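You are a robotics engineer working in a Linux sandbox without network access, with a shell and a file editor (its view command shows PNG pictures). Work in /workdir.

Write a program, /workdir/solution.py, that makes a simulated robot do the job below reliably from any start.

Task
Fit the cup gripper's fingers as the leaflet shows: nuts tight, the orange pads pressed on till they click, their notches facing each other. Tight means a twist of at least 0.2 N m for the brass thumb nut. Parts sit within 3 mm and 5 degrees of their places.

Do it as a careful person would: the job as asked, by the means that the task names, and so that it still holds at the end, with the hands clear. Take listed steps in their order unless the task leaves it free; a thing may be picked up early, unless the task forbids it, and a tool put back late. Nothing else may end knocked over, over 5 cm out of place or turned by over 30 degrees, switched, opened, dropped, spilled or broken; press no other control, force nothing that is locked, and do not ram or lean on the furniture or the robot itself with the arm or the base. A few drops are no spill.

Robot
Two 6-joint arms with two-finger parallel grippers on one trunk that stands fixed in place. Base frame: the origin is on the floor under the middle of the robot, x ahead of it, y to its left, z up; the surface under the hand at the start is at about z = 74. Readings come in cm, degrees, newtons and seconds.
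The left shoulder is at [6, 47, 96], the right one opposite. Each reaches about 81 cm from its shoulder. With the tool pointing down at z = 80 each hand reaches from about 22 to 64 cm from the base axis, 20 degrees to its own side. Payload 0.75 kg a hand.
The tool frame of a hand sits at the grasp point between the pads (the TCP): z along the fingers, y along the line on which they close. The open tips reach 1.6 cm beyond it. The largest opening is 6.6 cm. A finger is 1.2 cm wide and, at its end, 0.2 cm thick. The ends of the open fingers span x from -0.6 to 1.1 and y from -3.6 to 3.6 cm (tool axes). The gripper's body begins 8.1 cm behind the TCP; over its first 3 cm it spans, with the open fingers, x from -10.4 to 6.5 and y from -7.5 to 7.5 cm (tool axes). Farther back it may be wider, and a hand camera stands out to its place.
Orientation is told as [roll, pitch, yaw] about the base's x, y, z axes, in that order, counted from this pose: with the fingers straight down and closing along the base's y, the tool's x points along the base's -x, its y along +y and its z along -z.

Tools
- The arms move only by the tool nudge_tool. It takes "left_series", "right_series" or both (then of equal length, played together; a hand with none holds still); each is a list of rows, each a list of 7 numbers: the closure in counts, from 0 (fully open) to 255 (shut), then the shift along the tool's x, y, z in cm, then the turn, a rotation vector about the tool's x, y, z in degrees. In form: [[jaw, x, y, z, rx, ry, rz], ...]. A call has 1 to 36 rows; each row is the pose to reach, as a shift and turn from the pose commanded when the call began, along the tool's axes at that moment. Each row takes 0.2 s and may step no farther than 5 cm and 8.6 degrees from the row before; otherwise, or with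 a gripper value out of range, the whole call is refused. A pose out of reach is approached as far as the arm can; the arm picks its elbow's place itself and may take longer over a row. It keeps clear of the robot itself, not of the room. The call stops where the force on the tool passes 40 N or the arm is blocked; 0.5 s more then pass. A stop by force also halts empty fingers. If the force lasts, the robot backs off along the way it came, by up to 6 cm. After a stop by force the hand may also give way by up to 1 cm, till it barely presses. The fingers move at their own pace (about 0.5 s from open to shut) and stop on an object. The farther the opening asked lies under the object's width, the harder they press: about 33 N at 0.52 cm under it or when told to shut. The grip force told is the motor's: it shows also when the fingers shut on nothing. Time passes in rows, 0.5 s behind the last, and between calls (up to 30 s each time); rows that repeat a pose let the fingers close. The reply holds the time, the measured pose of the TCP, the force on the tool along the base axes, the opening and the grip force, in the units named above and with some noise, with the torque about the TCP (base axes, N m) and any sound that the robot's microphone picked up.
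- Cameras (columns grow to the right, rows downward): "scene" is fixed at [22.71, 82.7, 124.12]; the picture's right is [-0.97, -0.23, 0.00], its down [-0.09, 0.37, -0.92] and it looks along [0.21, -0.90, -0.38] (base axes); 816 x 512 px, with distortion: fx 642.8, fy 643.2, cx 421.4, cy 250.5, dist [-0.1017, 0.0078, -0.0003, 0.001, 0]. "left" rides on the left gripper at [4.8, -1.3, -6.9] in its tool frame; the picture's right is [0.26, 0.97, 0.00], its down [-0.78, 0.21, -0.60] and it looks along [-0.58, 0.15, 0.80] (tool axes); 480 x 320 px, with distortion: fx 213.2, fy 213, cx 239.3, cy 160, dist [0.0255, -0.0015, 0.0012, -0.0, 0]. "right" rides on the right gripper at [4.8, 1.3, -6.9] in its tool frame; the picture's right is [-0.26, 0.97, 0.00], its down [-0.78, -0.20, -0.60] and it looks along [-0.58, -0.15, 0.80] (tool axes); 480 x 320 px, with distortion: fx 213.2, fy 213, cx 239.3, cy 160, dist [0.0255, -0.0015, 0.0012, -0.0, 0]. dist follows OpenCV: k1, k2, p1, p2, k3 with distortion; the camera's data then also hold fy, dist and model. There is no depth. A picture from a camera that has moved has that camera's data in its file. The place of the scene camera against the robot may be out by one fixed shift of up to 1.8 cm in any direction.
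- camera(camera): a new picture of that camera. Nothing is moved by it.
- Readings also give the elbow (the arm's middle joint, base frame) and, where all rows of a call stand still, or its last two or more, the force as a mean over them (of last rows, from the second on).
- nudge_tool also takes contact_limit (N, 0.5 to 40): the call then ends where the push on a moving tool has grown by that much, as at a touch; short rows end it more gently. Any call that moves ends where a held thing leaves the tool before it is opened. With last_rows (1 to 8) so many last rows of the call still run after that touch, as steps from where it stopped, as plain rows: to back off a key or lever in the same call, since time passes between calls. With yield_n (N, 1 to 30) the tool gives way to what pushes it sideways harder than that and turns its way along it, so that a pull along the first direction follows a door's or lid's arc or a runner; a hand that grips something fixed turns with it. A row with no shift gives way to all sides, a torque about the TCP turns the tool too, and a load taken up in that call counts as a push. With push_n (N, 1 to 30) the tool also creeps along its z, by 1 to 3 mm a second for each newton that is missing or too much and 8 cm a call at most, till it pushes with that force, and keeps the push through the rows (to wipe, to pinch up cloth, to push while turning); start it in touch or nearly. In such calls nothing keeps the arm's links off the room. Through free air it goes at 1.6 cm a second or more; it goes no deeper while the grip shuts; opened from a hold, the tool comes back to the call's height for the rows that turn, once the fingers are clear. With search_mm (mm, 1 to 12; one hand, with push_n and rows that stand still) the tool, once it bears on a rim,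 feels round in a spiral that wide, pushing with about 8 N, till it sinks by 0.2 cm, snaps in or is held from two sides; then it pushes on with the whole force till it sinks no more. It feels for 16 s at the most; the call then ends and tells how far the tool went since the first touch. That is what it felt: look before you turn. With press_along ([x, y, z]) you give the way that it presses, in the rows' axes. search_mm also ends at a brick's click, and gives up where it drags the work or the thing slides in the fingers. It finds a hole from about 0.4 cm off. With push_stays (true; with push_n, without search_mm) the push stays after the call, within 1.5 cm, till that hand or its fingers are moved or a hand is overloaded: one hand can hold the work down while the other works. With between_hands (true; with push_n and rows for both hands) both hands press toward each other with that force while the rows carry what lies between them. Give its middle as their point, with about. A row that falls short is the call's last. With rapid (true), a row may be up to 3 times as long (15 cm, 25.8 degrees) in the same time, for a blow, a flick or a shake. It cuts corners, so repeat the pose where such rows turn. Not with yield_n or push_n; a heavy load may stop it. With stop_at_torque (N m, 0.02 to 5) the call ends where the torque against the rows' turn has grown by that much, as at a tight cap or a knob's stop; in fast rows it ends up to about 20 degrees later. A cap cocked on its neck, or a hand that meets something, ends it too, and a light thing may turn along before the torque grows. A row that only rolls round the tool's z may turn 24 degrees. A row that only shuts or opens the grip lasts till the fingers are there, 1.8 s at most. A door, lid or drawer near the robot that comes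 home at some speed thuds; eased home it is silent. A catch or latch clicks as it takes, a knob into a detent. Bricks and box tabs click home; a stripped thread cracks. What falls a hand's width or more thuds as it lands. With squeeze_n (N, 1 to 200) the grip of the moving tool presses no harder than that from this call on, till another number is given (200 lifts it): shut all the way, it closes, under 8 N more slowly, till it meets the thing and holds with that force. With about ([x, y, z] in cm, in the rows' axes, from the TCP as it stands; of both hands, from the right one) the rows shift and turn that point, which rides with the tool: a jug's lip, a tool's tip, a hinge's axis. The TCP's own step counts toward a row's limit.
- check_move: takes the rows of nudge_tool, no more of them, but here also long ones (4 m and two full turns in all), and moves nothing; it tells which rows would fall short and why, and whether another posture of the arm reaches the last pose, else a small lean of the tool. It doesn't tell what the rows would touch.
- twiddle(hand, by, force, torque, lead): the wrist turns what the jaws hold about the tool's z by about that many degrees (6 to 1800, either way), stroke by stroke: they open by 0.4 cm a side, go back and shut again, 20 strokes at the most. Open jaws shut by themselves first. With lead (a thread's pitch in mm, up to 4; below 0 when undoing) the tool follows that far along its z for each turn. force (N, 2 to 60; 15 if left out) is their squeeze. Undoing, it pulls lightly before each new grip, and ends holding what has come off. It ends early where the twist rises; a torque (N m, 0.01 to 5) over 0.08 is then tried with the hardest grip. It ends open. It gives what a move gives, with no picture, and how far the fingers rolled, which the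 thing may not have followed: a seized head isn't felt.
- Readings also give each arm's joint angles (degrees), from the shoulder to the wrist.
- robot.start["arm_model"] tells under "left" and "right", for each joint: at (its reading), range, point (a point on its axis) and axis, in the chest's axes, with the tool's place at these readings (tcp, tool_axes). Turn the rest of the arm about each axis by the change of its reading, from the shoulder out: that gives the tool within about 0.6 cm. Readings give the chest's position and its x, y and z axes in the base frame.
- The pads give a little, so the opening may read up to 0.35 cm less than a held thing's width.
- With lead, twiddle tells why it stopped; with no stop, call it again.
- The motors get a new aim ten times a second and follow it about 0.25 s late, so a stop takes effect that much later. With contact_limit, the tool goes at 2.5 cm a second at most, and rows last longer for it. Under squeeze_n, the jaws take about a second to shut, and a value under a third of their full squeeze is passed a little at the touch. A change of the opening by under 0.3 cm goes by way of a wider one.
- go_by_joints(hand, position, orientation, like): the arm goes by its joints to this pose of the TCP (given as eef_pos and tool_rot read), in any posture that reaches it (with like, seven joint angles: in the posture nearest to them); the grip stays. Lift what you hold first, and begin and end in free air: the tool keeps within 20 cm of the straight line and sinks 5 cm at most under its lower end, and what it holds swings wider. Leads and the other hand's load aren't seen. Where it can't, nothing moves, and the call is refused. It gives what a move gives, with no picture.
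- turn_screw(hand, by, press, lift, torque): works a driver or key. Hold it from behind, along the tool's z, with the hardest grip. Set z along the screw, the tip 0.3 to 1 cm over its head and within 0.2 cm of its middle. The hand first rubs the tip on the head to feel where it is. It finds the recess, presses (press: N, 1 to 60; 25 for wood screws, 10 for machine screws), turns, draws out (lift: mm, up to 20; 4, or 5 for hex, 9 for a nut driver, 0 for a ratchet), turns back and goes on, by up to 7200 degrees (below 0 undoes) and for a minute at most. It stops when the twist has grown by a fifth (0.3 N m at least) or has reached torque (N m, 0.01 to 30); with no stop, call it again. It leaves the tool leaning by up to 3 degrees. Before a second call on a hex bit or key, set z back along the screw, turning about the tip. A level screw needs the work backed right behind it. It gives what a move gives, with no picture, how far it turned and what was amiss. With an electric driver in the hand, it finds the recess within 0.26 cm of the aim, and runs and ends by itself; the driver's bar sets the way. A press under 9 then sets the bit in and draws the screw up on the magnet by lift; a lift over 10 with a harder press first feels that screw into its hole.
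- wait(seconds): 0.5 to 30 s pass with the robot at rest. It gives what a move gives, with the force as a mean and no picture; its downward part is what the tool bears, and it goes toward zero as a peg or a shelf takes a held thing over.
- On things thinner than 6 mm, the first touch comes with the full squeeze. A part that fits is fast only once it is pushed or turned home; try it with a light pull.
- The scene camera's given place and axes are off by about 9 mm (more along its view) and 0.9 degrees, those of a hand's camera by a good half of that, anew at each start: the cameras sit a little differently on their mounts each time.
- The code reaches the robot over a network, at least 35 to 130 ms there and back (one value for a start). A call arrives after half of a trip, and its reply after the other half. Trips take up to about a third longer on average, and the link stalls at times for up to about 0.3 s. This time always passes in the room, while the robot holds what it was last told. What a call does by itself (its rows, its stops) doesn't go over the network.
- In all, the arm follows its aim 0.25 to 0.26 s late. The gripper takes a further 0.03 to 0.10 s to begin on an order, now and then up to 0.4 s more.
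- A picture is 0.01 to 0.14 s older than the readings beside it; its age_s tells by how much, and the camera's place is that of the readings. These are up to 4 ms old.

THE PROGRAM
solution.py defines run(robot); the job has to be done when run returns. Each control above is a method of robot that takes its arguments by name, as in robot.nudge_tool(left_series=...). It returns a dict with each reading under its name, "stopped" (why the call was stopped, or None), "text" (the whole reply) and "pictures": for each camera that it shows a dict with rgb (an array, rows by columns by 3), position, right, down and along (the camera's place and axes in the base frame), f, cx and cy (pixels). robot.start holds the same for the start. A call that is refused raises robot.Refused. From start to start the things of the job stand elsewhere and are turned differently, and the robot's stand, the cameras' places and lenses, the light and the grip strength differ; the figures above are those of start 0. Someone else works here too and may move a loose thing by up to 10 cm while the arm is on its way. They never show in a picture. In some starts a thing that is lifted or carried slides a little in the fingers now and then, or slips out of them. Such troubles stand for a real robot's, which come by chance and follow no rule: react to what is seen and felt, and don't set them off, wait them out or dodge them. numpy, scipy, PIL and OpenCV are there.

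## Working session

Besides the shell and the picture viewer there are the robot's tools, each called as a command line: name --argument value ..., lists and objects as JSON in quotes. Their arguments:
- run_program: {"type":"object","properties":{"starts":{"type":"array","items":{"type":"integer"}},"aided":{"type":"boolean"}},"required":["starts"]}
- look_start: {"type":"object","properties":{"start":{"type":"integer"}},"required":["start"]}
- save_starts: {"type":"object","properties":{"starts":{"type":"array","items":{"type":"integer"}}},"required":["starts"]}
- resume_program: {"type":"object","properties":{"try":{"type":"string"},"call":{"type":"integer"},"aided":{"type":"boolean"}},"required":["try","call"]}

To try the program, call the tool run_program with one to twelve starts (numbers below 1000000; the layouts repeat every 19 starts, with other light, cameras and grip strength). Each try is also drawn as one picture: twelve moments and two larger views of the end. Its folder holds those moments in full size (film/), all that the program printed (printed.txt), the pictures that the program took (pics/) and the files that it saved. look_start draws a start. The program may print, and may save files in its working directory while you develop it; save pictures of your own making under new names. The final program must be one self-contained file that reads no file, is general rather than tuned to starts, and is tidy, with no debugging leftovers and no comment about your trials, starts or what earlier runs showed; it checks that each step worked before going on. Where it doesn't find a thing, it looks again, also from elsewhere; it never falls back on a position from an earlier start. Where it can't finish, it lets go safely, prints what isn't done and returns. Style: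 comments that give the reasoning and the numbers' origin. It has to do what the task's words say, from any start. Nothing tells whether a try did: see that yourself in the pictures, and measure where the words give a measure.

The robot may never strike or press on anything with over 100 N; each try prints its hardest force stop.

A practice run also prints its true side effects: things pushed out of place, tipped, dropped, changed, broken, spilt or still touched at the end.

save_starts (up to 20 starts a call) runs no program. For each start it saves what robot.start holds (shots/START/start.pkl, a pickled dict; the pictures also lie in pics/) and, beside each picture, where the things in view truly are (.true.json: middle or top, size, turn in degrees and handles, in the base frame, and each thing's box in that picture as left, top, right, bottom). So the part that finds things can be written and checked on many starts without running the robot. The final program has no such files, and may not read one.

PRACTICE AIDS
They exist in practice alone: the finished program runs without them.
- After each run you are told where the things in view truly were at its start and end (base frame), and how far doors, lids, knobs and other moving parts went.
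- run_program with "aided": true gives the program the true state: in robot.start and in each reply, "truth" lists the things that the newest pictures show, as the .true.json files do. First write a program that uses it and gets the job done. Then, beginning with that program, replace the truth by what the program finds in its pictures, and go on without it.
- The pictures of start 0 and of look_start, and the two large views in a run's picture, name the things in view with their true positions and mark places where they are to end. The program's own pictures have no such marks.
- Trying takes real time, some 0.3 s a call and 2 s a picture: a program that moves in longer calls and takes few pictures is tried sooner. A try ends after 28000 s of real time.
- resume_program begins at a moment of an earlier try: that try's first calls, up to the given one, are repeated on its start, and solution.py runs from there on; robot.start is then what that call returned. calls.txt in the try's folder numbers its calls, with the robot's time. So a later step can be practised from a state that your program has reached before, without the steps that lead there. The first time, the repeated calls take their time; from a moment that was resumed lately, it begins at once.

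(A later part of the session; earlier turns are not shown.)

```bash
cd /workdir; cat src/f_cell.py
```

```text
# --------------------------------------------------------- the work cell: safe moves and looking

HANDS = ("left", "right")
STEPS = ("dowel", "finger", "nut", "pad")  # the leaflet's order, for both sides each
STOCK = {"block": 1, "finger": 2, "pad": 2, "nut": 2, "dowel": 2}  # the easiest to find come first
TRAVEL_GAP = 3.0  # fast rows cut corners by a centimetre or so


def hanging(bearing, lean, roll=0.0):
    """A tool pointing down, its tips swung out by lean towards a bearing, then rolled.
    Unrolled, it closes level and has its camera on the side that it leans away from."""
    return spin(Z, bearing) @ spin(Y, np.pi - lean) @ spin(Z, roll)


# High up before its own shoulder, a hand is out of the other's way.
PARKED = joints_for(shift(31, 0, 19) @ hanging(0, 30 * DEG))


def table_grid(x0, x1, y0, y1, step):
    spots = np.mgrid[x0:x1:step, y0:y1:step].reshape(2, -1).T
    return np.c_[spots, np.full(len(spots), TABLE)]


class Cell:
    def __init__(self, robot):
        self.robot, self.map = robot, Map(robot.start)
        self.arms = {hand: Arm(robot, hand, self.map.shoulders[hand]) for hand in HANDS}
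        self.random = np.random.default_rng(0)
        self.lenses = {hand: Picture(hand, robot.start["pictures"][hand]) for hand in HANDS}
        self.body = Thing("body")
        self.last_seen = {}  # for a kind of which one has gone missing, where it was

    # ---- where things are

    def tool(self, hand):
        return self.map.tool(hand, self.arms[hand].joints)

    def things(self, kind):
        return [thing for thing in self.map.things if thing.kind == kind]

    def loose(self):
        return [thing for thing in self.map.things if thing.kind in STEPS and not thing.side]

    def missing(self):
        return [kind for kind, count in STOCK.items() for _ in range(count - len(self.things(kind)))]

    def forget(self, thing):
        self.last_seen[thing.kind] = self.map.middle(thing)
        self.map.things.remove(thing)

    def held(self, hand):
        return next((thing for thing in self.map.things if thing.holder == hand), None)

    def standing(self, skip=()):
        return [(thing.shape, self.map.pose(thing)) for thing in self.map.things if not thing.holder and thing not in skip]

    def gaps(self, shape, poses, skip=(), floor=TABLE):
        """How clear a shape is of the floor and of all that stands about, at each of the poses."""
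        gaps = [clearance(shape, poses, other, where) for other, where in self.standing(skip)]
        gaps.append(shape.lowest(poses) - floor)
        for room, where in ((STAND, np.eye(4)), (NEIGHBOURS, shift(*self.map.pose(self.body)[:3, 3]))):
            between = invert(where) @ poses
            gaps.append(room.distance(place(between, [shape.middle]))[:, 0] - shape.radius)
            near = gaps[-1] < 4
            gaps[-1][near] = room.nearest(between[near], shape.wire[::3])
        return np.min(gaps, axis=0)

    def hand_gaps(self, hand, tools):
        """Two rows for a travelling hand and its load at the tool poses: how clear they are of the things
        and the other hand, and how far above the height of the loose parts, since those may get moved."""
        tall = sum(bool(finger.side) for finger in self.things("finger")) < 2
        floor = TABLE + (FINGER_TOP - 1 if tall else 2)
        other, shapes = HANDS[hand == "left"], [(PALMS[hand], np.eye(4)), (jaws(self.arms[hand].opening), np.eye(4))]
        if load := self.held(hand):
            shapes.append((load.shape, self.map.frames[load]))
        gaps = [self.gaps(shape, tools @ pose) for shape, pose in shapes]
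        gaps.append(clearance(PALMS[hand], tools, PALMS[other], self.tool(other), 10.0) - 6)
        return np.array([np.min(gaps, axis=0), np.min([shape.lowest(tools @ pose) for shape, pose in shapes], axis=0) - floor])

    # ---- moving

    def drive(self, hand, path, **options):
        """Follows a joint path. Returns True if a torque limit ended it; any other stop is trouble."""
        arm = self.arms[hand]
        arm.follow(path, **options)
        self.map.moved(hand, arm.joints)
        if arm.stopped and "torque grew" not in arm.stopped:
            raise Trouble(arm.stopped)
        if self.held(hand) and arm.opening < EMPTY:
            raise Trouble("the %s has slipped out" % self.held(hand).kind)
        return bool(arm.stopped)

    def way(self, hand, goal):
        """A clear joint path to goal, or None. It is straight if it can be; else the hand rises at the ends:
        straight up, back along its axis, or from the shoulder. Failing that, the least cramped one has to do."""
        def rises(end):
            up, back = np.array([(5, 0), (10, 0), (0, 8), (5, 12)]).T
            upright = self.map.joints(hand, shift(z=up) @ self.map.tool(hand, end) @ shift(z=-back))
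            swung = (end + np.outer([6, 12, 20, 30], [0, -DEG, 0, 0, DEG / 2, 0])).clip(JOINT_LOW, JOINT_HIGH)
            return [end, *upright[within_reach(upright)], *swung]

        start, best = self.arms[hand].joints, (1.0, None)
        paths = [np.array([start, first, second, goal]) for first in rises(start) for second in rises(goal)]
        for path in sorted(paths, key=lambda path: length(np.diff(path, axis=0)).sum()):
            path = path[np.r_[True, length(np.diff(path, axis=0)) > 0]]
            tools = self.map.tool(hand, np.vstack([start, resample(path, 2.0, 8 * DEG)]))
            gaps = self.hand_gaps(hand, tools)
            # The ends may be closer to things; from there the gap has to open steadily.
            opens = np.min([gaps[:, [end]] - 0.3 + 0.12 * length(tools[:, :3, 3] - tools[end, :3, 3]) for end in (0, -1)], axis=0)
            lack = (np.minimum(opens, TRAVEL_GAP) - gaps).max()
            if lack <= 0:
                return path[1:]
            if lack < best[0] and (gaps.min(1) > np.minimum(gaps[:, [0, -1]].min(1) - 0.2, 0.8)).all():
                best = lack, path[1:]
        return best[1]

    def travel(self, hand, goal):
        path = self.way(hand, goal)
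        if path is None:
            raise Trouble("no clear way for the %s hand" % hand)
        self.drive(hand, path)

    def go(self, hand, tool):
        self.park(HANDS[hand == "left"])
        self.travel(hand, self.map.joints(hand, tool))

    def trace(self, hand, tools, **options):
        """Moves the tool through poses."""
        path = self.map.joints(hand, tools)
        if not within_reach(path, SLACK).all():
            raise Trouble("out of the %s hand's reach" % hand)
        return self.drive(hand, path, **options)

    def straight(self, hand, target, stride=1.0, **options):
        start = self.tool(hand)
        way = untwist(invert(start) @ target)
        count = int(max(length(way[:3]) / stride, length(way[3:]) / (6 * DEG))) + 1
        self.trace(hand, start @ twist(np.outer(np.arange(1, count + 1) / count, way)), **options)

    def park(self, hand):
        if abs(self.arms[hand].joints - PARKED).max() > 5 * DEG:
            self.travel(hand, PARKED)

    # ---- looking

    def look(self, camera):
        reply = self.robot.camera(camera=camera)
        if camera == "scene":
            return self.map.study(camera, reply["pictures"][camera])
        self.arms[camera].sounds += str(reply.get("heard", ""))
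        return self.map.study(camera, reply["pictures"][camera], self.arms[camera].opening)

    def viewpoints(self, hand, points, nearest, farthest, count=500):
        """Random clear poses from which a hand's camera looks at one of the points, past the
        fingers. Returns their joints and how well (0 to 1) each shows each point."""
        draw, lens, mount = self.random.uniform, self.lenses[hand], self.map.frames[hand, "mount"]
        bearing = draw(-np.pi, np.pi, count)
        tools = hanging(bearing, draw(0, 35 * DEG, count), draw(-np.pi, np.pi, count))
        rays = unit(np.c_[draw(-0.3, 0.3, count), draw(-0.5, -0.15, count), np.ones(count)])
        aimed = place(mount, rays * draw(nearest, farthest, (count, 1)))
        tools[:, :3, 3] = self.random.choice(points, count) - rotate(tools, aimed[:, None])[:, 0]
        tools = tools[within_reach(self.map.joints(hand, tools))]
        tools = tools[self.hand_gaps(hand, tools).min(0) > TRAVEL_GAP] if len(tools) else tools
        depth, shows = lens.depths([(jaws(FULL_OPENING), invert(mount))]), np.zeros((len(tools), len(points)))
        for camera, row in zip(tools @ mount, shows):
            row[:] = Search.sights(lens, depth, place(invert(camera), points))[1]
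            for shape, pose in self.standing():
                if shape.radius > 5:
                    back, seen = invert(pose), np.flatnonzero(row)
                    row[seen] *= ~shape.hides(place(back, camera[None, :3, 3])[0], place(back, points[seen]), short=2.5)
        return self.map.joints(hand, tools), shows

    def survey(self, hand, points, nearest, farthest, most, wanted=None):
        """Yields the pictures that show most of what is still wanted of the points, which lessens.
        A single point is looked at from the side, which tells its height, and then from other sides."""
        wanted = np.ones(len(points)) if wanted is None else wanted
        joints, shows = self.viewpoints(hand, points, nearest, farthest)
        spots, arm = (self.map.tool(hand, joints) @ self.map.frames[hand, "mount"])[:, :3, 3], self.arms[hand]
        if len(points) == 1:
            shows *= np.minimum(length(unit(spots - points)[:, :2]), 0.7)[:, None] + 0.1
        while most and len(joints):
            gains = shows @ wanted / (1 + 0.15 * abs(joints - arm.joints).max(1))
            best = gains.argmax()
            if gains[best] < 0.02 * len(points):
                return
            if self.way(hand, joints[best]) is not None:
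                self.go(hand, self.map.tool(hand, joints[best]))
                if arm.closure:
                    arm.set_jaws(FULL_OPENING)
                yield self.look(hand)
                wanted *= 1 - 0.6 * shows[best]
                most -= 1
                if len(points) == 1:
                    shows *= np.minimum(length(unit(spots - points) - unit(spots[best] - points)), 1)[:, None]
            shows[length(spots - spots[best]) < nearest / 4] = 0  # the next one from elsewhere

    def nearest_first(self, point):
        return sorted(HANDS, key=lambda hand: length(self.map.shoulders[hand][:3, 3] - point))

    def close_looks(self, thing, most):
        middle = self.map.middle(thing)
        return itertools.islice((picture for hand in self.nearest_first(middle)
                                 for picture in self.survey(hand, middle[None], 15, 24, most)), most)

    def confirm(self, thing, times=1):
        """Whether close looks from several sides show a thing in its place, so many times more often than not."""
        votes = ({True: 1, None: 0, False: -1}[thing.sight] for _ in self.close_looks(thing, times + 2))
        return times in itertools.accumulate(votes)

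    def search(self, kind, pictures, spots, upright=False, least=0.0):
        """The best score and pose of one more thing of a kind. Right finds mostly score 0.3 or more.
        Upright is likeliest, so it wins ties."""
        for picture in pictures:
            picture.pose = self.map.camera(picture)
        search = Search(kind, pictures, self.standing())
        # The leaflet faces the robot, and a dowel's ends are alike.
        turns = DEG * np.arange(*{"leaflet": (-30, 31, 5), "dowel": (0, 180, 10)}.get(kind, (0, 360, 10)))
        found = [search.lying(spots, rest, turns) for rest in rests(kind)[:1 if upright else None]]
        found = [(score * (0.9 if tipped else 1), pose) for tipped, (score, pose) in enumerate(found) if score > least]
        if not upright and all(score < 0.33 for score, _ in found):
            score, pose = search.leaning(spots)
            found += [(0.7 * score, pose)] * int(0.7 * score > least)  # with all its freedom, it scores more by chance
        return max(found, key=lambda pair: pair[0], default=(0.0, None))

    def add(self, kind, pictures, spots, upright=False, least=0.2):
        """Enters the best find on the map, and returns it."""
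        _, pose = self.search(kind, pictures, spots, upright, least)
        if pose is None:
            return None
        thing = Thing(kind)
        self.map.put(thing, pose, 0.3, 0.05, 0.5 * DEG, 4 * DEG)
        return thing

    def first_views(self):
        """The scene, the same with each hand moved aside, and last the narrower views from the hands."""
        first = self.robot.start["pictures"]
        yield self.map.study("scene", first["scene"])
        for hand in HANDS:
            self.drive(hand, [PARKED])
            yield self.look("scene")
        for hand in HANDS:
            yield self.map.study(hand, first[hand], self.arms[hand].opening)

    def find_body(self):
        """Finds the body, anywhere in the arms' reach, and the leaflet behind it. Returns the picture."""
        for picture in self.first_views():
            _, pose = self.search("body", [picture], table_grid(28, 72, -32, 32, 1.0), upright=True)
            if pose is None:
                continue
            self.map.put(self.body, pose, 4.0, 0.0, 0.0, 5 * DEG)
            self.map.check(picture, self.body)
            x, y, _ = self.map.middle(self.body)
            _, pose = self.search("leaflet", [picture], table_grid(x + 5, x + 30, y - 22, y + 22, 1.0), upright=True)
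            if self.body.sight and pose is not None:
                self.map.put(Thing("leaflet"), pose, 2.0, 0.1, 0.3 * DEG, 3 * DEG)
                return picture
            self.map.things.remove(self.body)
        raise Trouble("the gripper's body and its leaflet are not to be seen")

    def work_area(self, step, spread=36):
        """Spots on the table round the body, and on the body and the block, that an arm can reach.
        The table's rim, 25 cm before the body, looks like steel and is left out."""
        x, y, _ = self.map.middle(self.body)
        spots, sky = table_grid(x - 24.5, x + 22, y - spread, y + spread, step), np.array([x, y, 2000.0])
        for thing in self.map.things:
            back = invert(self.map.pose(thing))
            if thing.kind == "leaflet":
                spots = spots[thing.shape.distance(place(back, spots + 0.6 * UP)) > 0.3]
            elif thing.kind in ("body", "block") or thing.kind == "finger" and thing.side:
                way = thing.shape.entry(place(back, [sky])[0], rotate(back, spots - sky))
                spots = sky + np.minimum(way, 1)[:, None] * (spots - sky)
        return spots[np.min([length(spots - shoulder[:3, 3]) for shoulder in self.map.shoulders.values()], axis=0) < 79]

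    def take_stock(self):
        """Has each hand look at the body from two sides, which calibrates it, and then over the table."""
        pictures, area = [self.find_body()], self.work_area(2.0)
        area = area[area[:, 2] < TABLE + 1]
        wanted = np.ones(len(area))
        for hand in HANDS:
            jaw_tops = place(self.map.pose(self.body), [(x, y, JAW_TOP) for x in (-2, 2) for y in (-12, -6, 0, 6, 12)])
            pictures += self.survey(hand, jaw_tops, 18, 26, 2)
            pictures += self.survey(hand, area, 24, 34, 6, wanted)
        spots = self.work_area(0.5)
        for kind in self.missing():
            thing = self.add(kind, pictures, spots[spots[:, 2] < TABLE + 1], upright=kind != "dowel")
            if thing and kind == "dowel" and not self.confirm(thing):  # they are faint from afar
                self.map.things.remove(thing)

    def examine(self, guess, earlier, spots):
        """Searches again round a first guess, in close pictures (and the earlier ones, if there are few),
        and checks the find in new ones. What has fallen may lie on any face, or lean on something."""
        close, middle = list(self.close_looks(guess, 4)), self.map.middle(guess)
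        self.map.things.remove(guess)
        thing = close and self.add(guess.kind, close + earlier * (len(close) < 3), spots[length((spots - middle)[:, :2]) < 6])
        if not thing:
            return False
        self.map.rethink(thing, close)
        for _ in range(2):
            if self.confirm(thing, 2):
                return True
            self.map.loosen(thing, 0.3, 0.4, 8 * DEG, 5 * DEG)
        self.map.things.remove(thing)
        return False

    def find(self, kind):
        """Looks for a missing thing: round where it was, then all over the table. Returns whether it is found."""
        near, pictures = self.last_seen.get(kind, self.map.middle(self.body)), []
        for reach, views in ((14, 4), (100, 6))[kind not in self.last_seen:]:
            area, spots = (grid[length((grid - near)[:, :2]) < reach] for grid in (self.work_area(2, 44), self.work_area(0.5, 44)))
            wanted = np.ones(len(area))
            for hand in self.nearest_first(near) if len(area) else ():
                pictures += self.survey(hand, area, 20, 32, views, wanted)
            for thing in [thing for thing in self.loose() + self.things("block") if thing.misses > 1]:
                self.forget(thing)  # a falling part may have knocked it aside, and lie in its place
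            for _ in range(3):
                guess = len(spots) and self.add(kind, pictures, spots, least=0.12)
                if not guess:
                    break
                middle = self.map.middle(guess)
                if self.examine(guess, pictures, self.work_area(0.5, 44)):
                    return True
                spots = spots[length((spots - middle)[:, :2]) > 4]
        return False
```

```bash
cd /workdir; cat src/h_job.py
```

```text
# -------------------------------------------------------------------------------------- the job

SIDES = (1, -1)  # along the body's rail

# Heights of a part over its seat: where it can first touch, below which it can't fall off any more,
# and where it stops sliding. The nut slides down the stud's plain end to the start of the thread.
Way = collections.namedtuple("Way", "mouth safe end")
WAYS = {"dowel": Way(1.6, 0.8, 0.0), "finger": Way(3.35, 2.0, 0.0), "nut": Way(2.15, 1.25, 0.85), "pad": Way(1.45, 0.6, 0.0)}
PITCH, THREAD_TURNS = 0.125, 6  # the stud is M8, and its thread takes the nut down by 0.75
TWIST = 0.2  # N m, from the task
SNUG = 0.15  # N m; more than a running nut takes, and less than the jaws slip at


class Job:
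    def __init__(self, robot):
        self.cell = Cell(robot)
        self.map, self.arms, self.planner = self.cell.map, self.cell.arms, Planner(self.cell)
        self.done = []  # (kind, side)
        self.doubts = []  # what could not be checked
        self.false_alarms = set()  # (thing, neighbour that shows badly from over it)
        self.searches, self.turns = collections.Counter(), collections.Counter()

    def fitted(self, kind, side):
        return next((thing for thing in self.cell.things(kind) if thing.side == side), None)

    def seat(self, kind, side):
        """A part's place as the leaflet shows it: the fingers' posts and the pads' notches face inwards."""
        if kind == "pad":
            return self.map.pose(self.fitted("finger", side)) @ shift(POST_X - SOCKET_X, 0, POST_TOP)
        finger = self.map.pose(self.cell.body) @ spin(Z, side * np.pi / 2) @ shift(HOLE_Y - DOWEL_HOLE_X, 0, JAW_TOP)
        return finger @ {"dowel": shift(DOWEL_HOLE_X, 0, -HOLE_DEPTH), "finger": np.eye(4), "nut": shift(STUD_HOLE_X, 0, FOOT)}[kind]

    def offset(self, thing, pose):
        """How far a thing is beside a pose, how far above it, and how far it is turned from it."""
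        way = untwist(invert(pose) @ self.map.pose(thing))
        tilt = np.arccos(min(pose[:3, 2] @ self.map.pose(thing)[:3, 2], 1))
        return length(way[:2]), way[2], tilt if thing.kind in ROUND else length(way[3:])

    # ---- picking up

    def sight(self, hand, thing):
        """Makes sure that a thing is where the map has it, if need be from elsewhere. Returns the first picture."""
        picture = self.cell.look(hand)
        if not thing.sight and not self.cell.confirm(thing):
            self.cell.forget(thing)
            raise Trouble("the %s is not where it was" % thing.kind)
        return picture

    def watch(self, hand, thing):
        """Looks again on the way in: someone may have moved the thing, or one beside it."""
        self.cell.look(hand)
        gone = [other for other in self.map.things if other.kind in STOCK and not other.side and other.sight is False
                and length(self.map.middle(other) - self.map.middle(thing)) < 14 and (thing, other) not in self.false_alarms]
        if gone:
            self.draw_back(hand)
            for other in gone:
                if not self.cell.confirm(other):
                    self.cell.forget(other)
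                elif other is not thing:
                    self.false_alarms.add((thing, other))
            raise Trouble("something may have been moved")

    def pick(self, move):
        cell, hand, thing, arm = self.cell, move.hand, move.thing, self.arms[move.hand]

        def aim(back):
            return self.map.pose(thing) @ move.twin @ move.hold @ shift(z=-back)

        def room():
            return self.planner.room(hand, thing, aim(0)[None], move.opening)[0]

        self.map.target, planned = thing, room()
        if arm.opening < move.opening or planned < 1.5:
            arm.set_jaws(move.opening)
        cell.go(hand, aim(BACK))
        self.map.loosen(thing, 0.1, 0.02, 0.1 * DEG, 1 * DEG)
        if self.map.rethink(thing, [self.sight(hand, thing)], 6):
            raise Trouble("the %s lies another way round" % thing.kind)
        if room() < min(planned - 0.3, 0.4):
            raise Trouble("the %s has been moved" % thing.kind)
        if length(cell.tool(hand)[:3, 3] - aim(BACK)[:3, 3]) > 2:
            cell.go(hand, aim(BACK))
        if abs(arm.opening - move.opening) > 0.2:
            arm.set_jaws(move.opening)
        cell.straight(hand, aim(3))
        self.watch(hand, thing)
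        for _ in range(3):
            cell.straight(hand, aim(0), 0.7)
            self.watch(hand, thing)
            if (abs(place(invert(aim(0)), cell.tool(hand)[None, :3, 3])[0]) < (0.17, 0.25, 0.2)).all():
                break
        arm.set_jaws(0)
        self.map.moved(hand, arm.joints)
        skew, pivot = length(move.squaring), shift(*move.point)
        if not -0.45 < arm.opening - move.width < 0.25 + 2.5 * skew:  # the pads give by up to 0.35
            raise Trouble("the grip on the %s missed" % thing.kind)
        # The jaws centre the part, and square it up by some share that the next picture will tell.
        half = np.r_[0, 0, 0, move.squaring / 2]
        held = invert(cell.tool(hand)) @ self.map.pose(thing) @ move.twin @ pivot @ twist(half) @ invert(pivot)
        held[1, 3] -= place(held, [move.point])[0, 1]
        self.map.put_in_hand(thing, hand, held, 0.1 + skew / 2, 1 * DEG + skew / 4)
        self.map.admit(thing, pivot, np.outer(half, half))
        self.lift(thing)
        self.check_hold(thing)

    def lift(self, thing):
        """Raises what is held straight up, as a hole or a stud needs; under the body there is no room for that."""
        hand = thing.holder
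        under = self.planner.room(hand, thing, shift(z=[2.5]) @ self.cell.tool(hand), self.arms[hand].opening)[0] < 0.1
        for up, back in ((0.3, 0.0), (0.0, BACK)) if under else ((2.5, 0.0), (1.0, 2.0)):
            self.draw_back(hand, up, back)

    def still_held(self, thing):
        """Finds a part in the fingers anew, since it may have slid."""
        self.map.loosen_held(thing, 0.04, 0.2 * DEG)
        self.cell.look(thing.holder)
        return thing.sight is not False

    def check_hold(self, thing):
        if not self.still_held(thing):
            self.map.loosen_held(thing, 0.6, 20 * DEG)
            if not self.still_held(thing):
                raise Trouble("the %s is not in the fingers as it was" % thing.kind)

    # ---- setting down

    def aim(self, thing, pose, height):
        return shift(z=height) @ pose @ invert(self.map.frames[thing])

    def draw_back(self, hand, up=1.0, back=BACK):
        """Moves a hand up, and back along its own axis, as far as it reaches."""
        for share in (1, 0.6, 0.3):
            tool = shift(z=share * up) @ self.cell.tool(hand) @ shift(z=-share * back)
            if within_reach(self.map.joints(hand, tool), SLACK):
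                return self.cell.straight(hand, tool)

    def let_go(self, thing, pose, *looseness):
        hand, arm = thing.holder, self.arms[thing.holder]
        arm.set_jaws(arm.opening + AJAR)
        self.map.put(thing, pose, *looseness)
        self.draw_back(hand)
        self.sight(hand, thing)

    def set_down(self, thing, stations=None):
        """Lowers a thing until the table bears it."""
        hand, pose = thing.holder, self.planner.landing(thing, stations)
        self.cell.go(hand, self.aim(thing, pose, 3.0))
        self.still_held(thing)
        self.cell.straight(hand, self.aim(thing, pose, 0.7))
        self.cell.straight(hand, self.aim(thing, pose, -0.45), 0.25, free=False)
        self.arms[hand].relax()
        self.let_go(thing, pose, 0.25, 0.03, 0.3 * DEG, 3 * DEG)

    def slide_home(self, thing, goal, end):
        """Lowers a part by steps. The arm is a spring of about 8 N a centimetre, so falling short
        means a touch; the part is then stirred in ever wider circles until it drops in."""
        stalls = 0
        while stalls < 3 and (height := self.offset(thing, goal())[1]) > end + 0.25:
            depth = max(height - (0.65 if stalls else 0.8), end - 0.5)
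            if stalls:
                share = np.linspace(0, 1, 25)
                radius, angle = 0.25 * stalls * np.sin(np.pi * share), 4 * np.pi * share
                tools = shift(radius * np.cos(angle), radius * np.sin(angle)) @ self.aim(thing, goal(), depth)
            else:
                tools = self.aim(thing, goal(), np.linspace(height, depth, 4)[1:])
            self.cell.trace(thing.holder, tools, free=False)
            stalls = stalls + 1 if self.offset(thing, goal())[1] > height - 0.25 else 0

    def snap_on(self, pad, goal):
        """Presses a pad on, with 7 to 22 N, until it clicks."""
        for depth in (0.9, 1.5, 2.1, 2.8):
            self.cell.trace(pad.holder, self.aim(pad, goal(), np.array([0.4, 0.2, 0]) - depth), free=False)
            if self.arms[pad.holder].heard_click():
                return True
        return False

    def insert(self, thing, side):
        """Lines a part up over its seat, with both in the same picture, and puts it on."""
        cell, hand, kind, way = self.cell, thing.holder, thing.kind, WAYS[thing.kind]
        pose = self.planner.best_pose(thing, [self.seat(kind, side)], way.mouth + 1)
        if pose is None:
            raise Trouble("the %s can't be put on as it is held" % kind)
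        turn = invert(self.seat(kind, side)) @ pose

        def goal():
            return self.seat(kind, side) @ turn

        cell.go(hand, self.aim(thing, goal(), way.mouth + 1) @ shift(z=-BACK + 1))
        for _ in range(3):
            self.check_hold(thing)
            for tries, height in enumerate((1.0, 0.6, 0.45, 0.45)):
                cell.straight(hand, self.aim(thing, goal(), way.mouth + height), 0.7)
                self.check_hold(thing)
                if tries and self.offset(thing, goal())[0] < 0.1:
                    break
            self.arms[hand].sounds = ""
            self.slide_home(thing, goal, way.end)
            self.still_held(thing)
            height = self.offset(thing, goal())[1]
            if height < way.safe and (kind != "pad" or self.snap_on(thing, goal)):
                break
            cell.straight(hand, shift(z=way.mouth + 1 - height) @ cell.tool(hand), 0.5)
        else:
            raise Trouble("the %s doesn't go on" % kind)
        if kind != "pad":  # a pad's catch opens at the least pull, so the jaws leave it while they still press
            self.arms[hand].relax()
        self.let_go(thing, shift(z=way.end) @ goal(), 0.07, 0.05, 0.7 * DEG, 1 * DEG)
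        if kind == "pad":
            if not self.arms[hand].heard_click():
                raise Trouble("the pad has come loose again")
        # What was carried all the way down stays there; what is let go higher up has to be seen to drop.
        elif not (height < way.end + 0.3 and self.sits(thing, side) or self.inspect(thing, side)):
            raise Trouble("the %s doesn't sit right" % kind)
        thing.side = side

    def sits(self, thing, side, height=None):
        """Whether the map has a part within the task's limits of its seat."""
        beside, above, turned = self.offset(thing, self.seat(thing.kind, side))
        return beside < 0.3 and -0.4 < above < (WAYS[thing.kind].end if height is None else height) + 0.3 and turned < 5 * DEG

    def inspect(self, thing, side, height=None):
        """Measures a part on its seat afresh, from two sides."""
        self.map.loosen(thing, 0.1, 0.4, 1.5 * DEG, 1.5 * DEG)
        return self.cell.confirm(thing, 2) and self.sits(thing, side, height)

    # ---- tightening

    def stroke(self, nut, hand, tools, torque, fast):
        """Grips a nut, turns it through the tool poses while sinking with the thread, lets go and
        turns back. Returns whether the twist grew by the torque, and how many turns were made."""
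        cell, arm, width = self.cell, self.arms[hand], grips("nut").widths[0]
        turns = np.arange(len(tools)) * NOTCH / (2 * np.pi)
        # The rows are as long as keeps the wrist, 21 cm up the tool, under 1.5 cm a row.
        skip = int(np.clip(1.5 / (21 * length(tools[0, :2, 2]) + 0.1) / NOTCH, 1, 3))
        step = min(skip, 2) if fast else 1

        def height():
            return max(self.offset(nut, self.seat("nut", nut.side))[1], 0)

        def poses(sinking):
            return shift(z=np.maximum(height() - sinking, 0)) @ self.seat("nut", nut.side) @ tools

        for _ in range(3):
            if length(cell.tool(hand)[:3, 3] - poses(0)[0, :3, 3]) > 0.2:
                cell.straight(hand, poses(0)[0], 0.7)
        arm.set_jaws(0)
        if abs(arm.opening - width + 0.1) > 0.35:
            raise Trouble("the grip on the nut missed")
        down = poses(PITCH * turns)
        stopped = cell.trace(hand, down[step::step], turn=(step + 0.1) * NOTCH, free=False, rapid=step > 1, stop_at_torque=torque)
        if not stopped:
            arm.relax()
        reached = length(untwist(invert(down) @ cell.tool(hand))[:, 3:]).argmin()
        arm.set_jaws(width + AJAR)
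        self.map.frames[nut] = shift(z=-min(PITCH * turns[reached], height())) @ self.map.frames[nut]
        self.map.loosen(nut, 0.02, 0.1, 0, 0)
        cell.trace(hand, poses(0)[np.r_[reached:0:-skip, 0]], turn=(skip + 0.1) * NOTCH, rapid=skip > 1)
        cell.look(hand)
        return stopped, turns[reached]

    def tighten(self, nut):
        """Runs a nut down, pulls it up in short strokes, and then tries whether it bears the twist."""
        seat = self.seat("nut", nut.side)
        hand, tools = self.planner.swing(nut, seat)
        short = tools[:6]  # jaws that slip round for longer would walk off the nut
        self.map.target = None
        self.cell.go(hand, seat @ shift(z=self.offset(nut, seat)[1]) @ tools[0] @ shift(z=-BACK))
        self.arms[hand].set_jaws(grips("nut").widths[0] + AJAR)
        self.cell.look(hand)
        for _ in range(3):
            stopped = False
            while not stopped and self.turns[nut.side] < THREAD_TURNS + 2:
                stopped, turns = self.stroke(nut, hand, tools, SNUG, fast=True)
                self.turns[nut.side] += max(turns, 0.1)
            for _ in range(4):
                self.stroke(nut, hand, short, 2 * TWIST, fast=False)
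            if firm := any(self.stroke(nut, hand, short, TWIST, fast=False)[0] for _ in range(3)):
                break
        self.draw_back(hand)
        self.sight(hand, nut)
        if not (self.sits(nut, nut.side, 0) or self.inspect(nut, nut.side, 0)):
            self.turns[nut.side] = 0
            raise Trouble("the nut is not down")
        if not firm:
            self.doubts.append("the jaws slip on a nut before they feel %g N m" % TWIST)

    # ---- the whole

    def restock(self, needed):
        """Looks for all that is missing, since it could be in the way; twice, unless it is needed now.
        A part that was lost over a seat may have dropped on to it."""
        for side in SIDES:
            if needed in self.cell.missing() and needed in self.cell.last_seen and (needed, side) not in self.done:
                seat, thing = shift(z=WAYS[needed].end) @ self.seat(needed, side), Thing(needed)
                if length((self.cell.last_seen[needed] - place(seat, [thing.shape.middle])[0])[:2]) < 2:
                    self.map.put(thing, seat, 0.1, 0.4, 1.5 * DEG, 1.5 * DEG)
                    if not self.cell.confirm(thing, 2):
                        self.map.things.remove(thing)
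        in_vain = {kind for kind in STOCK if kind != needed and self.searches[kind] >= 2}
        for _ in range(sum(STOCK.values())):  # one search may show that something else has gone too
            kind = next((kind for kind in self.cell.missing() if kind not in in_vain), None)
            if kind and not self.cell.find(kind):
                in_vain.add(kind)
                self.searches[kind] += 1

    def advance(self, kind):
        """Makes one move towards having both parts of a kind fitted."""
        self.restock(kind)
        for side in SIDES:
            if (kind, side) in self.done:
                continue
            for thing in self.cell.things(kind):
                if kind != "pad" and not self.fitted(kind, side) and self.sits(thing, side):  # a pad has to be pressed on
                    thing.side = side
            if self.fitted(kind, side):
                if kind == "nut":
                    self.tighten(self.fitted(kind, side))
                return self.done.append((kind, side))
        loose = [thing for thing in self.cell.things(kind) if not thing.side]
        if not loose:
            raise Trouble("no %s is to be found" % kind)
        seats = {side: self.seat(kind, side) for side in SIDES if (kind, side) not in self.done}
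        move, side = self.planner.plan(loose, seats, WAYS[kind].mouth + 1)
        self.pick(move)
        if move.stations is None:
            self.insert(move.thing, side)
        else:
            self.set_down(move.thing, move.stations)

    def free_hands(self):
        """After trouble: whatever is still held goes back on the table, and the hands draw back."""
        for hand, arm in self.arms.items():
            thing = self.cell.held(hand)
            if thing and arm.opening < EMPTY:
                self.cell.forget(thing)
            elif thing:
                self.lift(thing)
                self.set_down(thing)
            if arm.closure == 255:
                arm.relax()
                arm.set_jaws(arm.opening + AJAR)
            if self.cell.hand_gaps(hand, self.cell.tool(hand)[None])[0, 0] < 2:
                self.draw_back(hand)

    def work(self):
        self.cell.take_stock()
        for kind in STEPS:
            failures = moves = 0
            while any((kind, side) not in self.done for side in SIDES):
                self.planner.caprice, moves = 0.5 * failures, moves + 1
                try:
                    if failures:
                        self.free_hands()
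                    self.advance(kind)
                except Trouble as trouble:
                    failures += 1
                    print("Trying again, since", trouble)
                    if failures > 10:
                        raise
                if moves > 30:
                    raise Trouble("the %ss don't get any nearer to their places" % kind)

    def clear_away(self):
        """Empties and parks the hands. Without the body on the map they have touched nothing yet."""
        if self.cell.body not in self.map.things:
            return
        for action in (self.free_hands, *[functools.partial(self.cell.park, hand) for hand in HANDS]):
            try:
                action()
            except Trouble as trouble:
                print("While clearing away:", trouble)

    def report(self):
        left = collections.Counter(kind for kind in STEPS for side in SIDES if (kind, side) not in self.done)
        if left:
            print("Not done:", ", ".join("%d of the %ss" % (count, kind) for kind, count in left.items()))
        else:
            print("Done: dowels and fingers seated, nuts tightened, pads clicked on.")
        for doubt in self.doubts:
            print("Not sure:", doubt)


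def run(robot):
    job = Job(robot)
    try:
        job.work()
    except Trouble as trouble:
        print("Giving up, since", trouble)
    finally:
        job.clear_away()
        job.report()
```

```bash
cd /workdir; cat src/g_grips.py src/e_arm.py
```

```text
# ------------------------------------------------------------------------------- planning grips

# Where each kind can be pinched: the point, the axis along which the jaws close, the width, and
# how much less deep than usual the fingers reach, which lets them take a lying dowel or an upturned
# nut off the table.
PINCHES = {"dowel": [((0, 0, 3.6), Y, 1.2, 0), ((0, 0, 3.6), Y, 1.2, 0.38)],
           "nut": [((0, 0, 1.1), Y, 2.66, 0), ((0, 0, 0.8), Y, 2.66, 0.2)],
           "pad": [((0.3, 0, 1.8), Y, 3.4, 0), ((0.5, 0, 1.5), Z, 3.0, 0)],
           "finger": [((POST_X, 0, 5.3), X, 1.4, 0), ((POST_X, 0, 5.3), Y, 3.2, 0), ((0.8, 0, 0.95), Y, 3.2, 0)]}
# Pinches that will do for getting a part out of a corner, anywhere between two points.
SPARE_PINCHES = {"dowel": [((0, 0, 0.6), (0, 0, 3.8), Y, 1.2), ((0, 0, 2.2), (0, 0, 2.2), Z, DOWEL_LENGTH)],
                 "nut": [((0, 0, 0.8), (0, 0, 1.1), Y, 2.66), ((0, 0, 0.8), (0, 0, 0.8), Z, NUT_HEIGHT)],
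                 "pad": [((0.3, 0, 1.2), (0.3, 0, 1.8), Y, 3.4), ((0.5, -1, 1.5), (0.5, 1, 1.5), Z, PAD_HEIGHT),
                         ((0, 1.45, 1.2), (0, 1.45, 1.8), X, 3.0), ((0, -1.45, 1.2), (0, -1.45, 1.8), X, 3.0)],
                 "finger": [((POST_X, 0, 2.5), (POST_X, 0, 6), X, 1.4), ((POST_X, 0, 1), (POST_X, 0, 6), Y, 3.2),
                            ((POST_X, 0, 7.3), (POST_X, 0, 7.3), X, 0.78), ((POST_X, 0, 7.3), (POST_X, 0, 7.3), Y, 2.0),
                            ((-2.5, 0, 0.8), (4.2, 0, 0.8), Y, 3.2), ((-2, 0, 0.6), (4.2, 0, 0.6), Z, FOOT)]}
AJAR = 1.3  # how much wider than a thing the jaws are opened; the hand may be 0.3 off either way
BACK = 5.0  # from how far back along its own axis the tool comes in
NOTCH = 7.5 * DEG  # the step between the grips that are tried
TURN_ROUND = np.arange(48) * NOTCH

Grips = collections.namedtuple("Grips", "holds widths points costs")
Move = collections.namedtuple("Move", "cost hand thing twin hold width opening point stations squaring")
NO_MOVE = Move(np.inf, *[None] * 9)


@functools.lru_cache(None)
def grips(kind):
    """Tool poses in the thing's frame, from all round each pinch and with the camera on either side.
    The fingers must stay clear of the thing but for their tips."""
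    found = []
    for point, axis, width, short in PINCHES[kind]:
        frame = shift(*point) @ {X: spin(Z, np.pi / 2), Y: np.eye(4), Z: spin(X, np.pi / 2)}[axis]
        angles, rolls = np.meshgrid(TURN_ROUND, (0, np.pi))
        holds = frame @ spin(Y, angles.ravel()) @ spin(Z, rolls.ravel()) @ shift(-TIP_X, 0, -PAD_Z - short)
        clear = np.min([clearance(shape, holds, SHAPES[kind], np.eye(4)) - gap for shape, gap in
                        ((jaws(width + 1), 0.2), (PALMS["left"], 0.8), (PALMS["right"], 0.8))], axis=0)
        found += [(hold, width, point, 2 * short) for hold in holds[clear > 0]]
    return Grips(*map(np.array, zip(*found)))


def twins(kind, pose):
    """Changes of a thing's frame that come to the same; a round thing's first has its y level."""
    if kind not in ROUND:
        return np.eye(4)[None]
    turns = spin(Z, np.arctan2(pose[2, 1], pose[2, 0]) + np.arange(0, 360, 15) * DEG)
    lies = kind == "dowel" and pose[2, 2] < 0.5  # then either end will do
    return np.vstack([turns, turns @ shift(z=DOWEL_LENGTH) @ spin(Y, np.pi)]) if lies else turns


def cheapest(moves):
    return min(moves, key=lambda move: move.cost)


class Planner:
    """Finds the cheapest way to bring a part to its seat. A cost of about 1 is a comfortable grip.

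    Each arm reaches only some of the table and of the seats, and a grip that suits the one place
    may not suit the other. The part is then set down at a station on the table and gripped anew.
    """

    RELAY = 3.0  # the cost of setting a part down and picking it up again, besides the two poses

    def __init__(self, cell):
        self.cell, self.map = cell, cell.map
        self.caprice = 0.0  # random costs, raised after failures so that another grip gets its turn
        self.cleared = collections.Counter()  # how often a part was to be taken out of another's way

    def effort(self, hand, tools):
        """How awkward the tool poses are for an arm and its camera; infinite out of its reach."""
        joints = self.map.joints(hand, tools)
        spare = np.minimum(joints - JOINT_LOW, JOINT_HIGH - joints).min(-1)
        lean = np.arccos(-tools[..., 2, 2].clip(-1, 1))
        view = np.arccos(-(tools @ self.map.frames[hand, "mount"])[..., 2, 2].clip(-1, 1))
        cost = (np.maximum(1 - spare / (20 * DEG), 0) + (lean / (45 * DEG)) ** 2
                + (np.maximum(view - 45 * DEG, 0) / (30 * DEG)) ** 2 + 0.1 * abs(joints[..., 5]))
        return np.where(spare > 0, cost, np.inf)

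    def costs(self, hand, thing, tools, widths, rise, wanted=True, lenient=False):
        """The costs of tool poses, given as a row for each grip. The jaws have to close level, the
        hand has to be clear on its way in, and in reach up to rise above. A plan that is already
        under way is judged leniently."""
        costs, give = np.full(tools.shape[:2], np.inf), 0.2 * lenient
        live = ((abs(tools[..., 2, 1]) < 0.12) | lenient) & (tools[..., 2, 2] < give - 0.4) & np.reshape(wanted, (-1, 1))
        costs[live] = np.maximum(self.effort(hand, tools[live]), self.effort(hand, shift(z=rise - 5 * give) @ tools[live]))
        for width, back in itertools.product(set(widths), (0, BACK + 1)):
            live = np.isfinite(costs) & (widths == width)[:, None]
            if live.any():
                poses = tools[live] @ shift(z=-back)
                tips = self.cell.gaps(jaws(width + AJAR), poses, [thing], TABLE - 0.1)  # they may brush the table
                palm = self.cell.gaps(PALMS[hand], poses, [thing])
                clear = (tips > 0.1 - give) & (palm > 0.6 - give) & np.isfinite(self.effort(hand, poses))
                costs[live] += np.where(clear, np.maximum(0.7 - tips, 0) + np.maximum(2 - palm, 0), np.inf)
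        return costs

    def at(self, hand, thing, pose, rise):
        """For each grip, the least cost of having a thing at a pose."""
        holds, widths, _, extra = grips(thing.kind)
        tools = pose @ twins(thing.kind, pose)[None] @ holds[:, None]
        return self.costs(hand, thing, tools, widths, rise).min(1) + extra

    def pick_up(self, hand, thing, onward, stations):
        """The best first move with a hand, given what each grip costs from there on, and where it leads."""
        (holds, widths, points, extra), pose = grips(thing.kind), self.map.pose(thing)
        changes = twins(thing.kind, pose)
        costs = self.costs(hand, thing, pose @ changes[None] @ holds[:, None], widths, 2.5, np.isfinite(onward))
        costs += (onward + extra + self.caprice * self.cell.random.random(len(holds)))[:, None]
        grip, twin = np.unravel_index(costs.argmin(), costs.shape)
        return Move(costs[grip, twin], hand, thing, changes[twin], holds[grip], widths[grip], widths[grip] + AJAR,
                    points[grip], stations[grip], np.zeros(3))

    def room(self, hand, thing, tools, opening):
        """The least gap that the hand has to other things, at each tool pose and on the way to it."""
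        return np.min([self.cell.gaps(shape, tools @ shift(z=-back), [thing], floor) for back in (0, 2.5, BACK)
                       for shape, floor in ((jaws(opening), TABLE - 0.4), (PALMS[hand], TABLE))], axis=0)

    def askew(self, hand, thing, first, last, axis, width):
        """The roomiest grip near a pinch with the jaws up to 35 degrees out of square. Many are drawn
        at random, and the best ones varied further."""
        pose, random, opening = self.map.pose(thing), self.cell.random, width + 1.5 * AJAR
        pinches = invert(pose) @ hanging(*random.uniform((-np.pi, 0, -np.pi), (np.pi, 65 * DEG, np.pi), (50000, 3)).T)
        pinches[:, :3, 3], move = np.linspace(first, last, len(pinches)), NO_MOVE
        for step in (0.3, 0.2, 0.1, 0.05):
            points, closing, holds = pinches[:, :3, 3], pinches[:, :3, 1], pinches @ shift(-TIP_X, 0, -PAD_Z)
            square = unit(closing * ((1, 1, 0) if thing.kind in ROUND and axis == Y else np.eye(3)[axis]))
            skew = np.arccos((closing * square).sum(1).clip(0, 1))
            live = np.flatnonzero(skew < 35 * DEG)
            live = live[within_reach(self.map.joints(hand, pose @ holds[live]))]
            # Both fingertips have to pass the part when open, and to come to lie well on it when shut.
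            across = (width / 2 - 0.3) / np.cos(skew[live, None]) * closing[live]
            live = live[np.maximum(*[thing.shape.distance(points[live] + way) for way in (across, -across)]) < -0.22]
            live = random.permutation(live[jaws(opening).lowest(pose @ holds[live]) > TABLE - 0.4])[:3000]
            live = live[clearance(jaws(opening), holds[live], thing.shape, np.eye(4)) > 0.25]
            if not len(live):
                break
            room = self.room(hand, thing, pose @ holds[live], opening)
            costs = skew[live] - np.minimum(room, 1.2) + 10 * (room < 0.2)
            best, live = live[costs.argmin()], live[np.argsort(costs)[:30]]
            if costs.min() < 5:
                squaring = skew[best] * unit(np.cross(square[best], closing[best]))
                move = Move(costs.min(), hand, thing, np.eye(4), holds[best], width, opening, points[best], None, squaring)
            jitter = random.normal(0, step, (20 * len(live), 6)) * (1, 0, 1, 0.3, 0.3, 0.3)
            pinches = np.vstack([pinches[live], pinches[live.repeat(20)] @ twist(jitter)])
        return move

    def stations(self, thing, faces):
        """Poses for setting a thing down on the faces, turned all ways, on four roomy spots between
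        the robot and the body."""
        x = self.map.middle(self.cell.body)[0]
        spots, chosen = table_grid(x - 22, x - 9, -22, 22, 1.5), []
        room = np.min([shape.distance(place(invert(pose), spots + UP)) for shape, pose in self.cell.standing([thing])], axis=0)
        merits = np.minimum(room, 9) - 0.15 * abs(spots[:, 1]) - 0.15 * np.maximum(spots[:, 0] - 33, 0)
        for _ in range(4):
            chosen.append(spots[merits.argmax()])
            merits[length(spots - chosen[-1]) < 6] = -np.inf
        poses = np.array([shift(*spot) @ spin(Z, turn * DEG) @ face for spot in chosen for face in faces
                          for turn in ([0] if thing.kind in ROUND and abs(face[2, 2]) > 0.9 else range(0, 360, 30))])
        gaps = self.cell.gaps(thing.shape, poses, [thing], 0)
        return poses[gaps >= min(1.2, gaps.max())]

    def relays(self, thing):
        """The stations, and for each hand what each grip costs at each of them. A thing only gets
        laid on another face while it isn't upright."""
        upright = self.map.pose(thing)[2, 2] > 0.9
        stations = self.stations(thing, rests(thing.kind)[:1 if upright else None])
        return stations, {hand: np.array([self.at(hand, thing, pose, 2.5) for pose in stations]) for hand in HANDS}

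    def direct(self, thing, finish, stations=None):
        """The best move straight to a seat, or to the stations; finish holds each hand's costs there."""
        return cheapest(self.pick_up(hand, thing, costs, [stations] * len(costs)) for hand, costs in finish.items())

    def roundabout(self, thing, finish):
        """The first move of the best way by up to three stations, found backwards from the seat."""
        (stations, there), onward = self.relays(thing), dict(finish)
        leads = {hand: np.full(len(finish[hand]), -1) for hand in HANDS}
        for _ in range(3):
            values = self.RELAY + np.min([(there[hand] + onward[hand]).min(1) for hand in HANDS], axis=0)
            for hand in HANDS:
                via = there[hand] + values[:, None]
                leads[hand] = np.where(via.min(0) < onward[hand], via.argmin(0), leads[hand])
                onward[hand] = np.minimum(via.min(0), onward[hand])
        return cheapest(self.pick_up(hand, thing, onward[hand], [stations[[i]] if i >= 0 else None for i in leads[hand]])
                        for hand in HANDS)

    def cornered(self, thing):
        return np.isinf(self.direct(thing, dict.fromkeys(HANDS, np.zeros(len(grips(thing.kind).holds)))).cost)

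    def fetch(self, thing):
        """The best move that merely gets a part out to where it is easy to grip; a square one if there is any.
        No grip turns a finger off its tang and toe, so it is set down aslant: at 20 degrees it tips over."""
        stations, there = self.relays(thing)
        ease = np.min([costs.min(1) for costs in there.values()], axis=0)
        easy = ease <= ease.min() + 0.7
        move = self.direct(thing, {hand: costs[easy].min(0) for hand, costs in there.items()}, stations[easy])
        if np.isinf(move.cost):
            move = cheapest(self.askew(hand, thing, *pinch) for hand in HANDS for pinch in SPARE_PINCHES[thing.kind])
        if thing.kind == "finger" and self.map.pose(thing)[2, 2] < -0.6 and np.isfinite(move.cost):
            aslant = hanging(0, 0) @ spin(X, 35 * DEG) @ invert(move.hold)
            return move._replace(stations=self.stations(thing, [resting("finger", aslant)]))
        return move._replace(stations=stations[easy])

    def moves(self, things, seats, rise):
        """Yields moves and the sides that they are for, the best first. Cornered parts are fetched while
        there is most room. The parts are shared out between the free seats so as to need fewest
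        relays, and the harder seat is served first. In the last resort, parts in the way are cleared."""
        yield from ((self.fetch(thing), None) for thing in things if self.cornered(thing))
        finishes = {(thing, side): {hand: self.at(hand, thing, seat, rise) for hand in HANDS}
                    for thing in things for side, seat in seats.items()}
        moves = {pair: self.direct(pair[0], finish) for pair, finish in finishes.items()}
        sides = sorted(seats, key=lambda side: -min(costs.min() for costs in finishes[things[0], side].values()))
        order = min(itertools.permutations(things), key=lambda order: sum(
            min(moves[pair].cost, 3 * self.RELAY) for pair in zip(order, sides)))
        for pair in itertools.product(order, sides):
            easy = moves[pair].cost < min(costs.min() for costs in finishes[pair].values()) + self.RELAY + 2
            yield moves[pair] if easy else self.roundabout(pair[0], finishes[pair]), pair[1]
        yield from ((self.fetch(thing), None) for thing in things if not self.cornered(thing))
        for thing, other in itertools.product(things, self.cell.loose()):
            gap = clearance(thing.shape, self.map.pose(thing)[None], other.shape, self.map.pose(other), 6.0)[0]
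            if other not in things and self.cleared[other] < 2 and gap < 6:
                self.cleared[other] += 1
                yield self.fetch(other), None

    def plan(self, things, seats, rise):
        for move, side in self.moves(things, seats, rise):
            if np.isfinite(move.cost):
                return move, side
        raise Trouble("no %s can be brought to its place" % things[0].kind)

    def best_pose(self, thing, poses, rise):
        """The pose, or twin of one, that is best for a thing as it truly sits in the hand; None if none will do."""
        poses = np.vstack([pose @ twins(thing.kind, pose) for pose in poses])
        width = np.array([self.cell.arms[thing.holder].opening])
        costs = self.costs(thing.holder, thing, poses[None] @ invert(self.map.frames[thing]), width, rise, lenient=True)[0]
        return poses[costs.argmin()] if np.isfinite(costs.min()) else None

    def landing(self, thing, planned):
        """Where to set down what is held: as planned; else upright, on another face, or as it hangs."""
        faces, hangs = rests(thing.kind), resting(thing.kind, hanging(0, 0) @ self.map.frames[thing])
        others = (self.stations(thing, group) for group in (faces[:1], faces[1:], [hangs]))
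        for stations in itertools.chain([planned], others):
            if stations is not None and (pose := self.best_pose(thing, stations, 2.5)) is not None:
                return pose
        raise Trouble("the %s can't be set down as it is held" % thing.kind)

    def swing(self, nut, seat):
        """The hand for the longest clockwise turn of a nut, and its tool poses in the seat's frame,
        a notch apart. It leans as far as it must to reach; leaning makes the whole arm swing."""
        holds, widths, _, extra = grips("nut")
        chosen = (holds[:, 2, 2] < -0.6) & (holds[:, 0, 2] > -0.01) & (extra == 0)
        tools = spin(Z, -TURN_ROUND)[None] @ holds[chosen, None]
        best = (-np.inf,)
        for hand in HANDS:
            costs = self.costs(hand, nut, seat @ tools, widths[chosen], 1.0)
            for row, fine in zip(tools, np.isfinite(costs)):
                for first in np.flatnonzero(fine & ~np.roll(fine, 1)):
                    count = np.roll(fine, -first).argmin()
                    merit = count * NOTCH - 1.5 * np.arccos(-row[0, 2, 2].clip(-1, 1))
                    if count >= 8 and merit > best[0]:
                        best = merit, hand, np.roll(row, -first, 0)[1:min(count - 1, 42)]
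        if len(best) == 1:
            raise Trouble("no hand has room to turn the nut")
        return best[1:]


# -------------------------------------------------------------------------------- moving an arm

class Trouble(Exception):
    """A step did not work out; the caller looks again and tries anew."""


def resample(path, stride, turn):
    """The joint path without its first point, cut into steps of the tool no longer than given."""
    steps = untwist(invert(links(path[:-1])[-1]) @ links(path[1:])[-1])
    counts = np.ceil(np.max([length(steps[:, :3]) / stride, length(steps[:, 3:]) / turn,
                             abs(np.diff(path, axis=0)).max(1) / (1.5 * turn)], axis=0)).clip(1)
    return np.vstack([np.linspace(a, b, int(n) + 1)[1:] for a, b, n in zip(path, path[1:], counts)])


class Arm:
    """Brings the joint readings to wanted values, to about 1 mm at the tool.

    Each joint sags under gravity and only starts when its aim leads by its friction play. Both
    are added to the aims. The robot takes rows relative to its last aim, which it does not tell;
    so that is tracked here, and corrected from where the joints come to rest.
    """

    def __init__(self, robot, hand, shoulder):
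        self.robot, self.hand, self.shoulder = robot, hand, shoulder
        self.closure, self.sounds = 0, ""
        self.read(robot.start)
        self.lose_aim()

    def read(self, reply):
        mirror = 1 if self.hand == "right" else np.array([-1, 1, 1, -1, 1, -1])
        joints = np.delete(reply[self.hand + "_joint angles"], 2) * DEG * mirror
        # The position is told far more finely than the angles, so it has the last word.
        tcp, twists = links(joints)[-1][:3, 3], joint_twists(joints)
        miss = reply[self.hand + "_eef_pos"] - self.shoulder[:3, 3] - tcp
        self.joints = joints + np.linalg.pinv(twists[:3] + np.cross(twists[3:].T, tcp).T) @ miss
        self.opening, self.stopped = reply[self.hand + "_grip_width"], reply.get("stopped")
        self.sounds += str(reply.get("heard", ""))

    def heard_click(self):
        """Whether a catch has snapped in, and has not popped open again since."""
        return self.sounds.rfind("snap") > self.sounds.rfind("pop")

    @staticmethod
    def yielding(joints):
        """Each joint's sag and play, as identified for this type of arm; the play grows with the load."""
        _, shoulder, elbow, roll, bend, wrist, _ = links(joints)
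        upper, fore, hand = rotate(shoulder, UPPER_ARM) / 30, elbow[:3, 2], wrist[:3, 2]
        pitch = shoulder[:3, 1]
        sag = DEG * np.array([0, np.cross(UP, 0.83 * upper + 0.72 * fore) @ pitch,
                              np.cross(UP, 0.44 * fore + 0.21 * hand) @ pitch, np.cross(UP, 0.39 * hand) @ roll[:3, 2],
                              np.cross(UP, 0.44 * hand) @ bend[:3, 1], np.cross(UP, -0.49 * wrist[:3, 0]) @ hand])
        return sag, DEG * np.array([0.22, 0.11, 0.24, 0.09, 0.09, 0.28]) + 0.46 * abs(sag)

    def lose_aim(self):
        """After the robot has changed its aim by itself, the middle of the play is the best guess."""
        self.aim = self.joints - self.yielding(self.joints)[0]
        self.doubt = np.full(6, (0.7 * DEG) ** 2)

    def send(self, rows, **options):
        rows = [[self.closure, *np.r_[row[:3], row[3:] / DEG].round(4).tolist()] for row in rows]
        try:
            self.read(self.robot.nudge_tool(**{self.hand + "_series": rows}, **options))
        except self.robot.Refused as refusal:
            raise Trouble("a move was refused: %s" % refusal) from None
        if self.stopped:
            self.lose_aim()

    def steer(self, aims, **options):
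        """Takes the aim through the given ones, in rows just inside their limits."""
        aims = resample(np.vstack([self.aim, aims]), 4.8, 8.2 * DEG * (3 if options.get("rapid") else 1))
        self.stopped = None
        while len(aims) and not self.stopped:
            rows = untwist(invert(links(self.aim)[-1]) @ links(aims[:36])[-1])
            rows = rows[np.maximum.accumulate(length(rows[:, 3:])) < 155 * DEG]  # rotation vectors wrap at 180
            self.aim, aims = aims[len(rows) - 1], aims[len(rows):]
            self.send(rows, **options)

    def follow(self, path, stride=3.0, turn=7 * DEG, free=True, **options):
        """Moves through the joint readings of path. Unless the way is free, falling short tells
        nothing about the aim."""
        aims, at, moved = [self.aim], self.joints, np.zeros(6, bool)
        for joints in resample(np.vstack([self.joints, path]), stride, turn):
            sag, play = self.yielding(joints)
            moves = abs(joints - at) > 0.03 * DEG
            aims.append(np.where(moves, joints - sag + np.sign(joints - at) * play, aims[-1]))
            at, moved = np.where(moves, joints, at), moved | moves
        self.steer(aims[1:], **options)
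        if free and not self.stopped:  # a joint rests within some 0.13 degrees of where it should
            self.doubt += (0.08 * DEG) ** 2
            gain = moved * self.doubt / (self.doubt + (0.13 * DEG) ** 2)
            self.aim, self.doubt = self.aim + gain * (self.joints - at), (1 - gain) * self.doubt

    def relax(self):
        """Stops pressing, so that the hand doesn't spring forward when it lets go."""
        self.steer(self.joints - self.yielding(self.joints)[0])

    def set_jaws(self, opening):
        """Opens or shuts to a width. The second row lets the fingers come to rest."""
        self.closure = round(255 * (1 - min(opening / FULL_OPENING, 1)))
        self.send(np.zeros((2, 6)))
```

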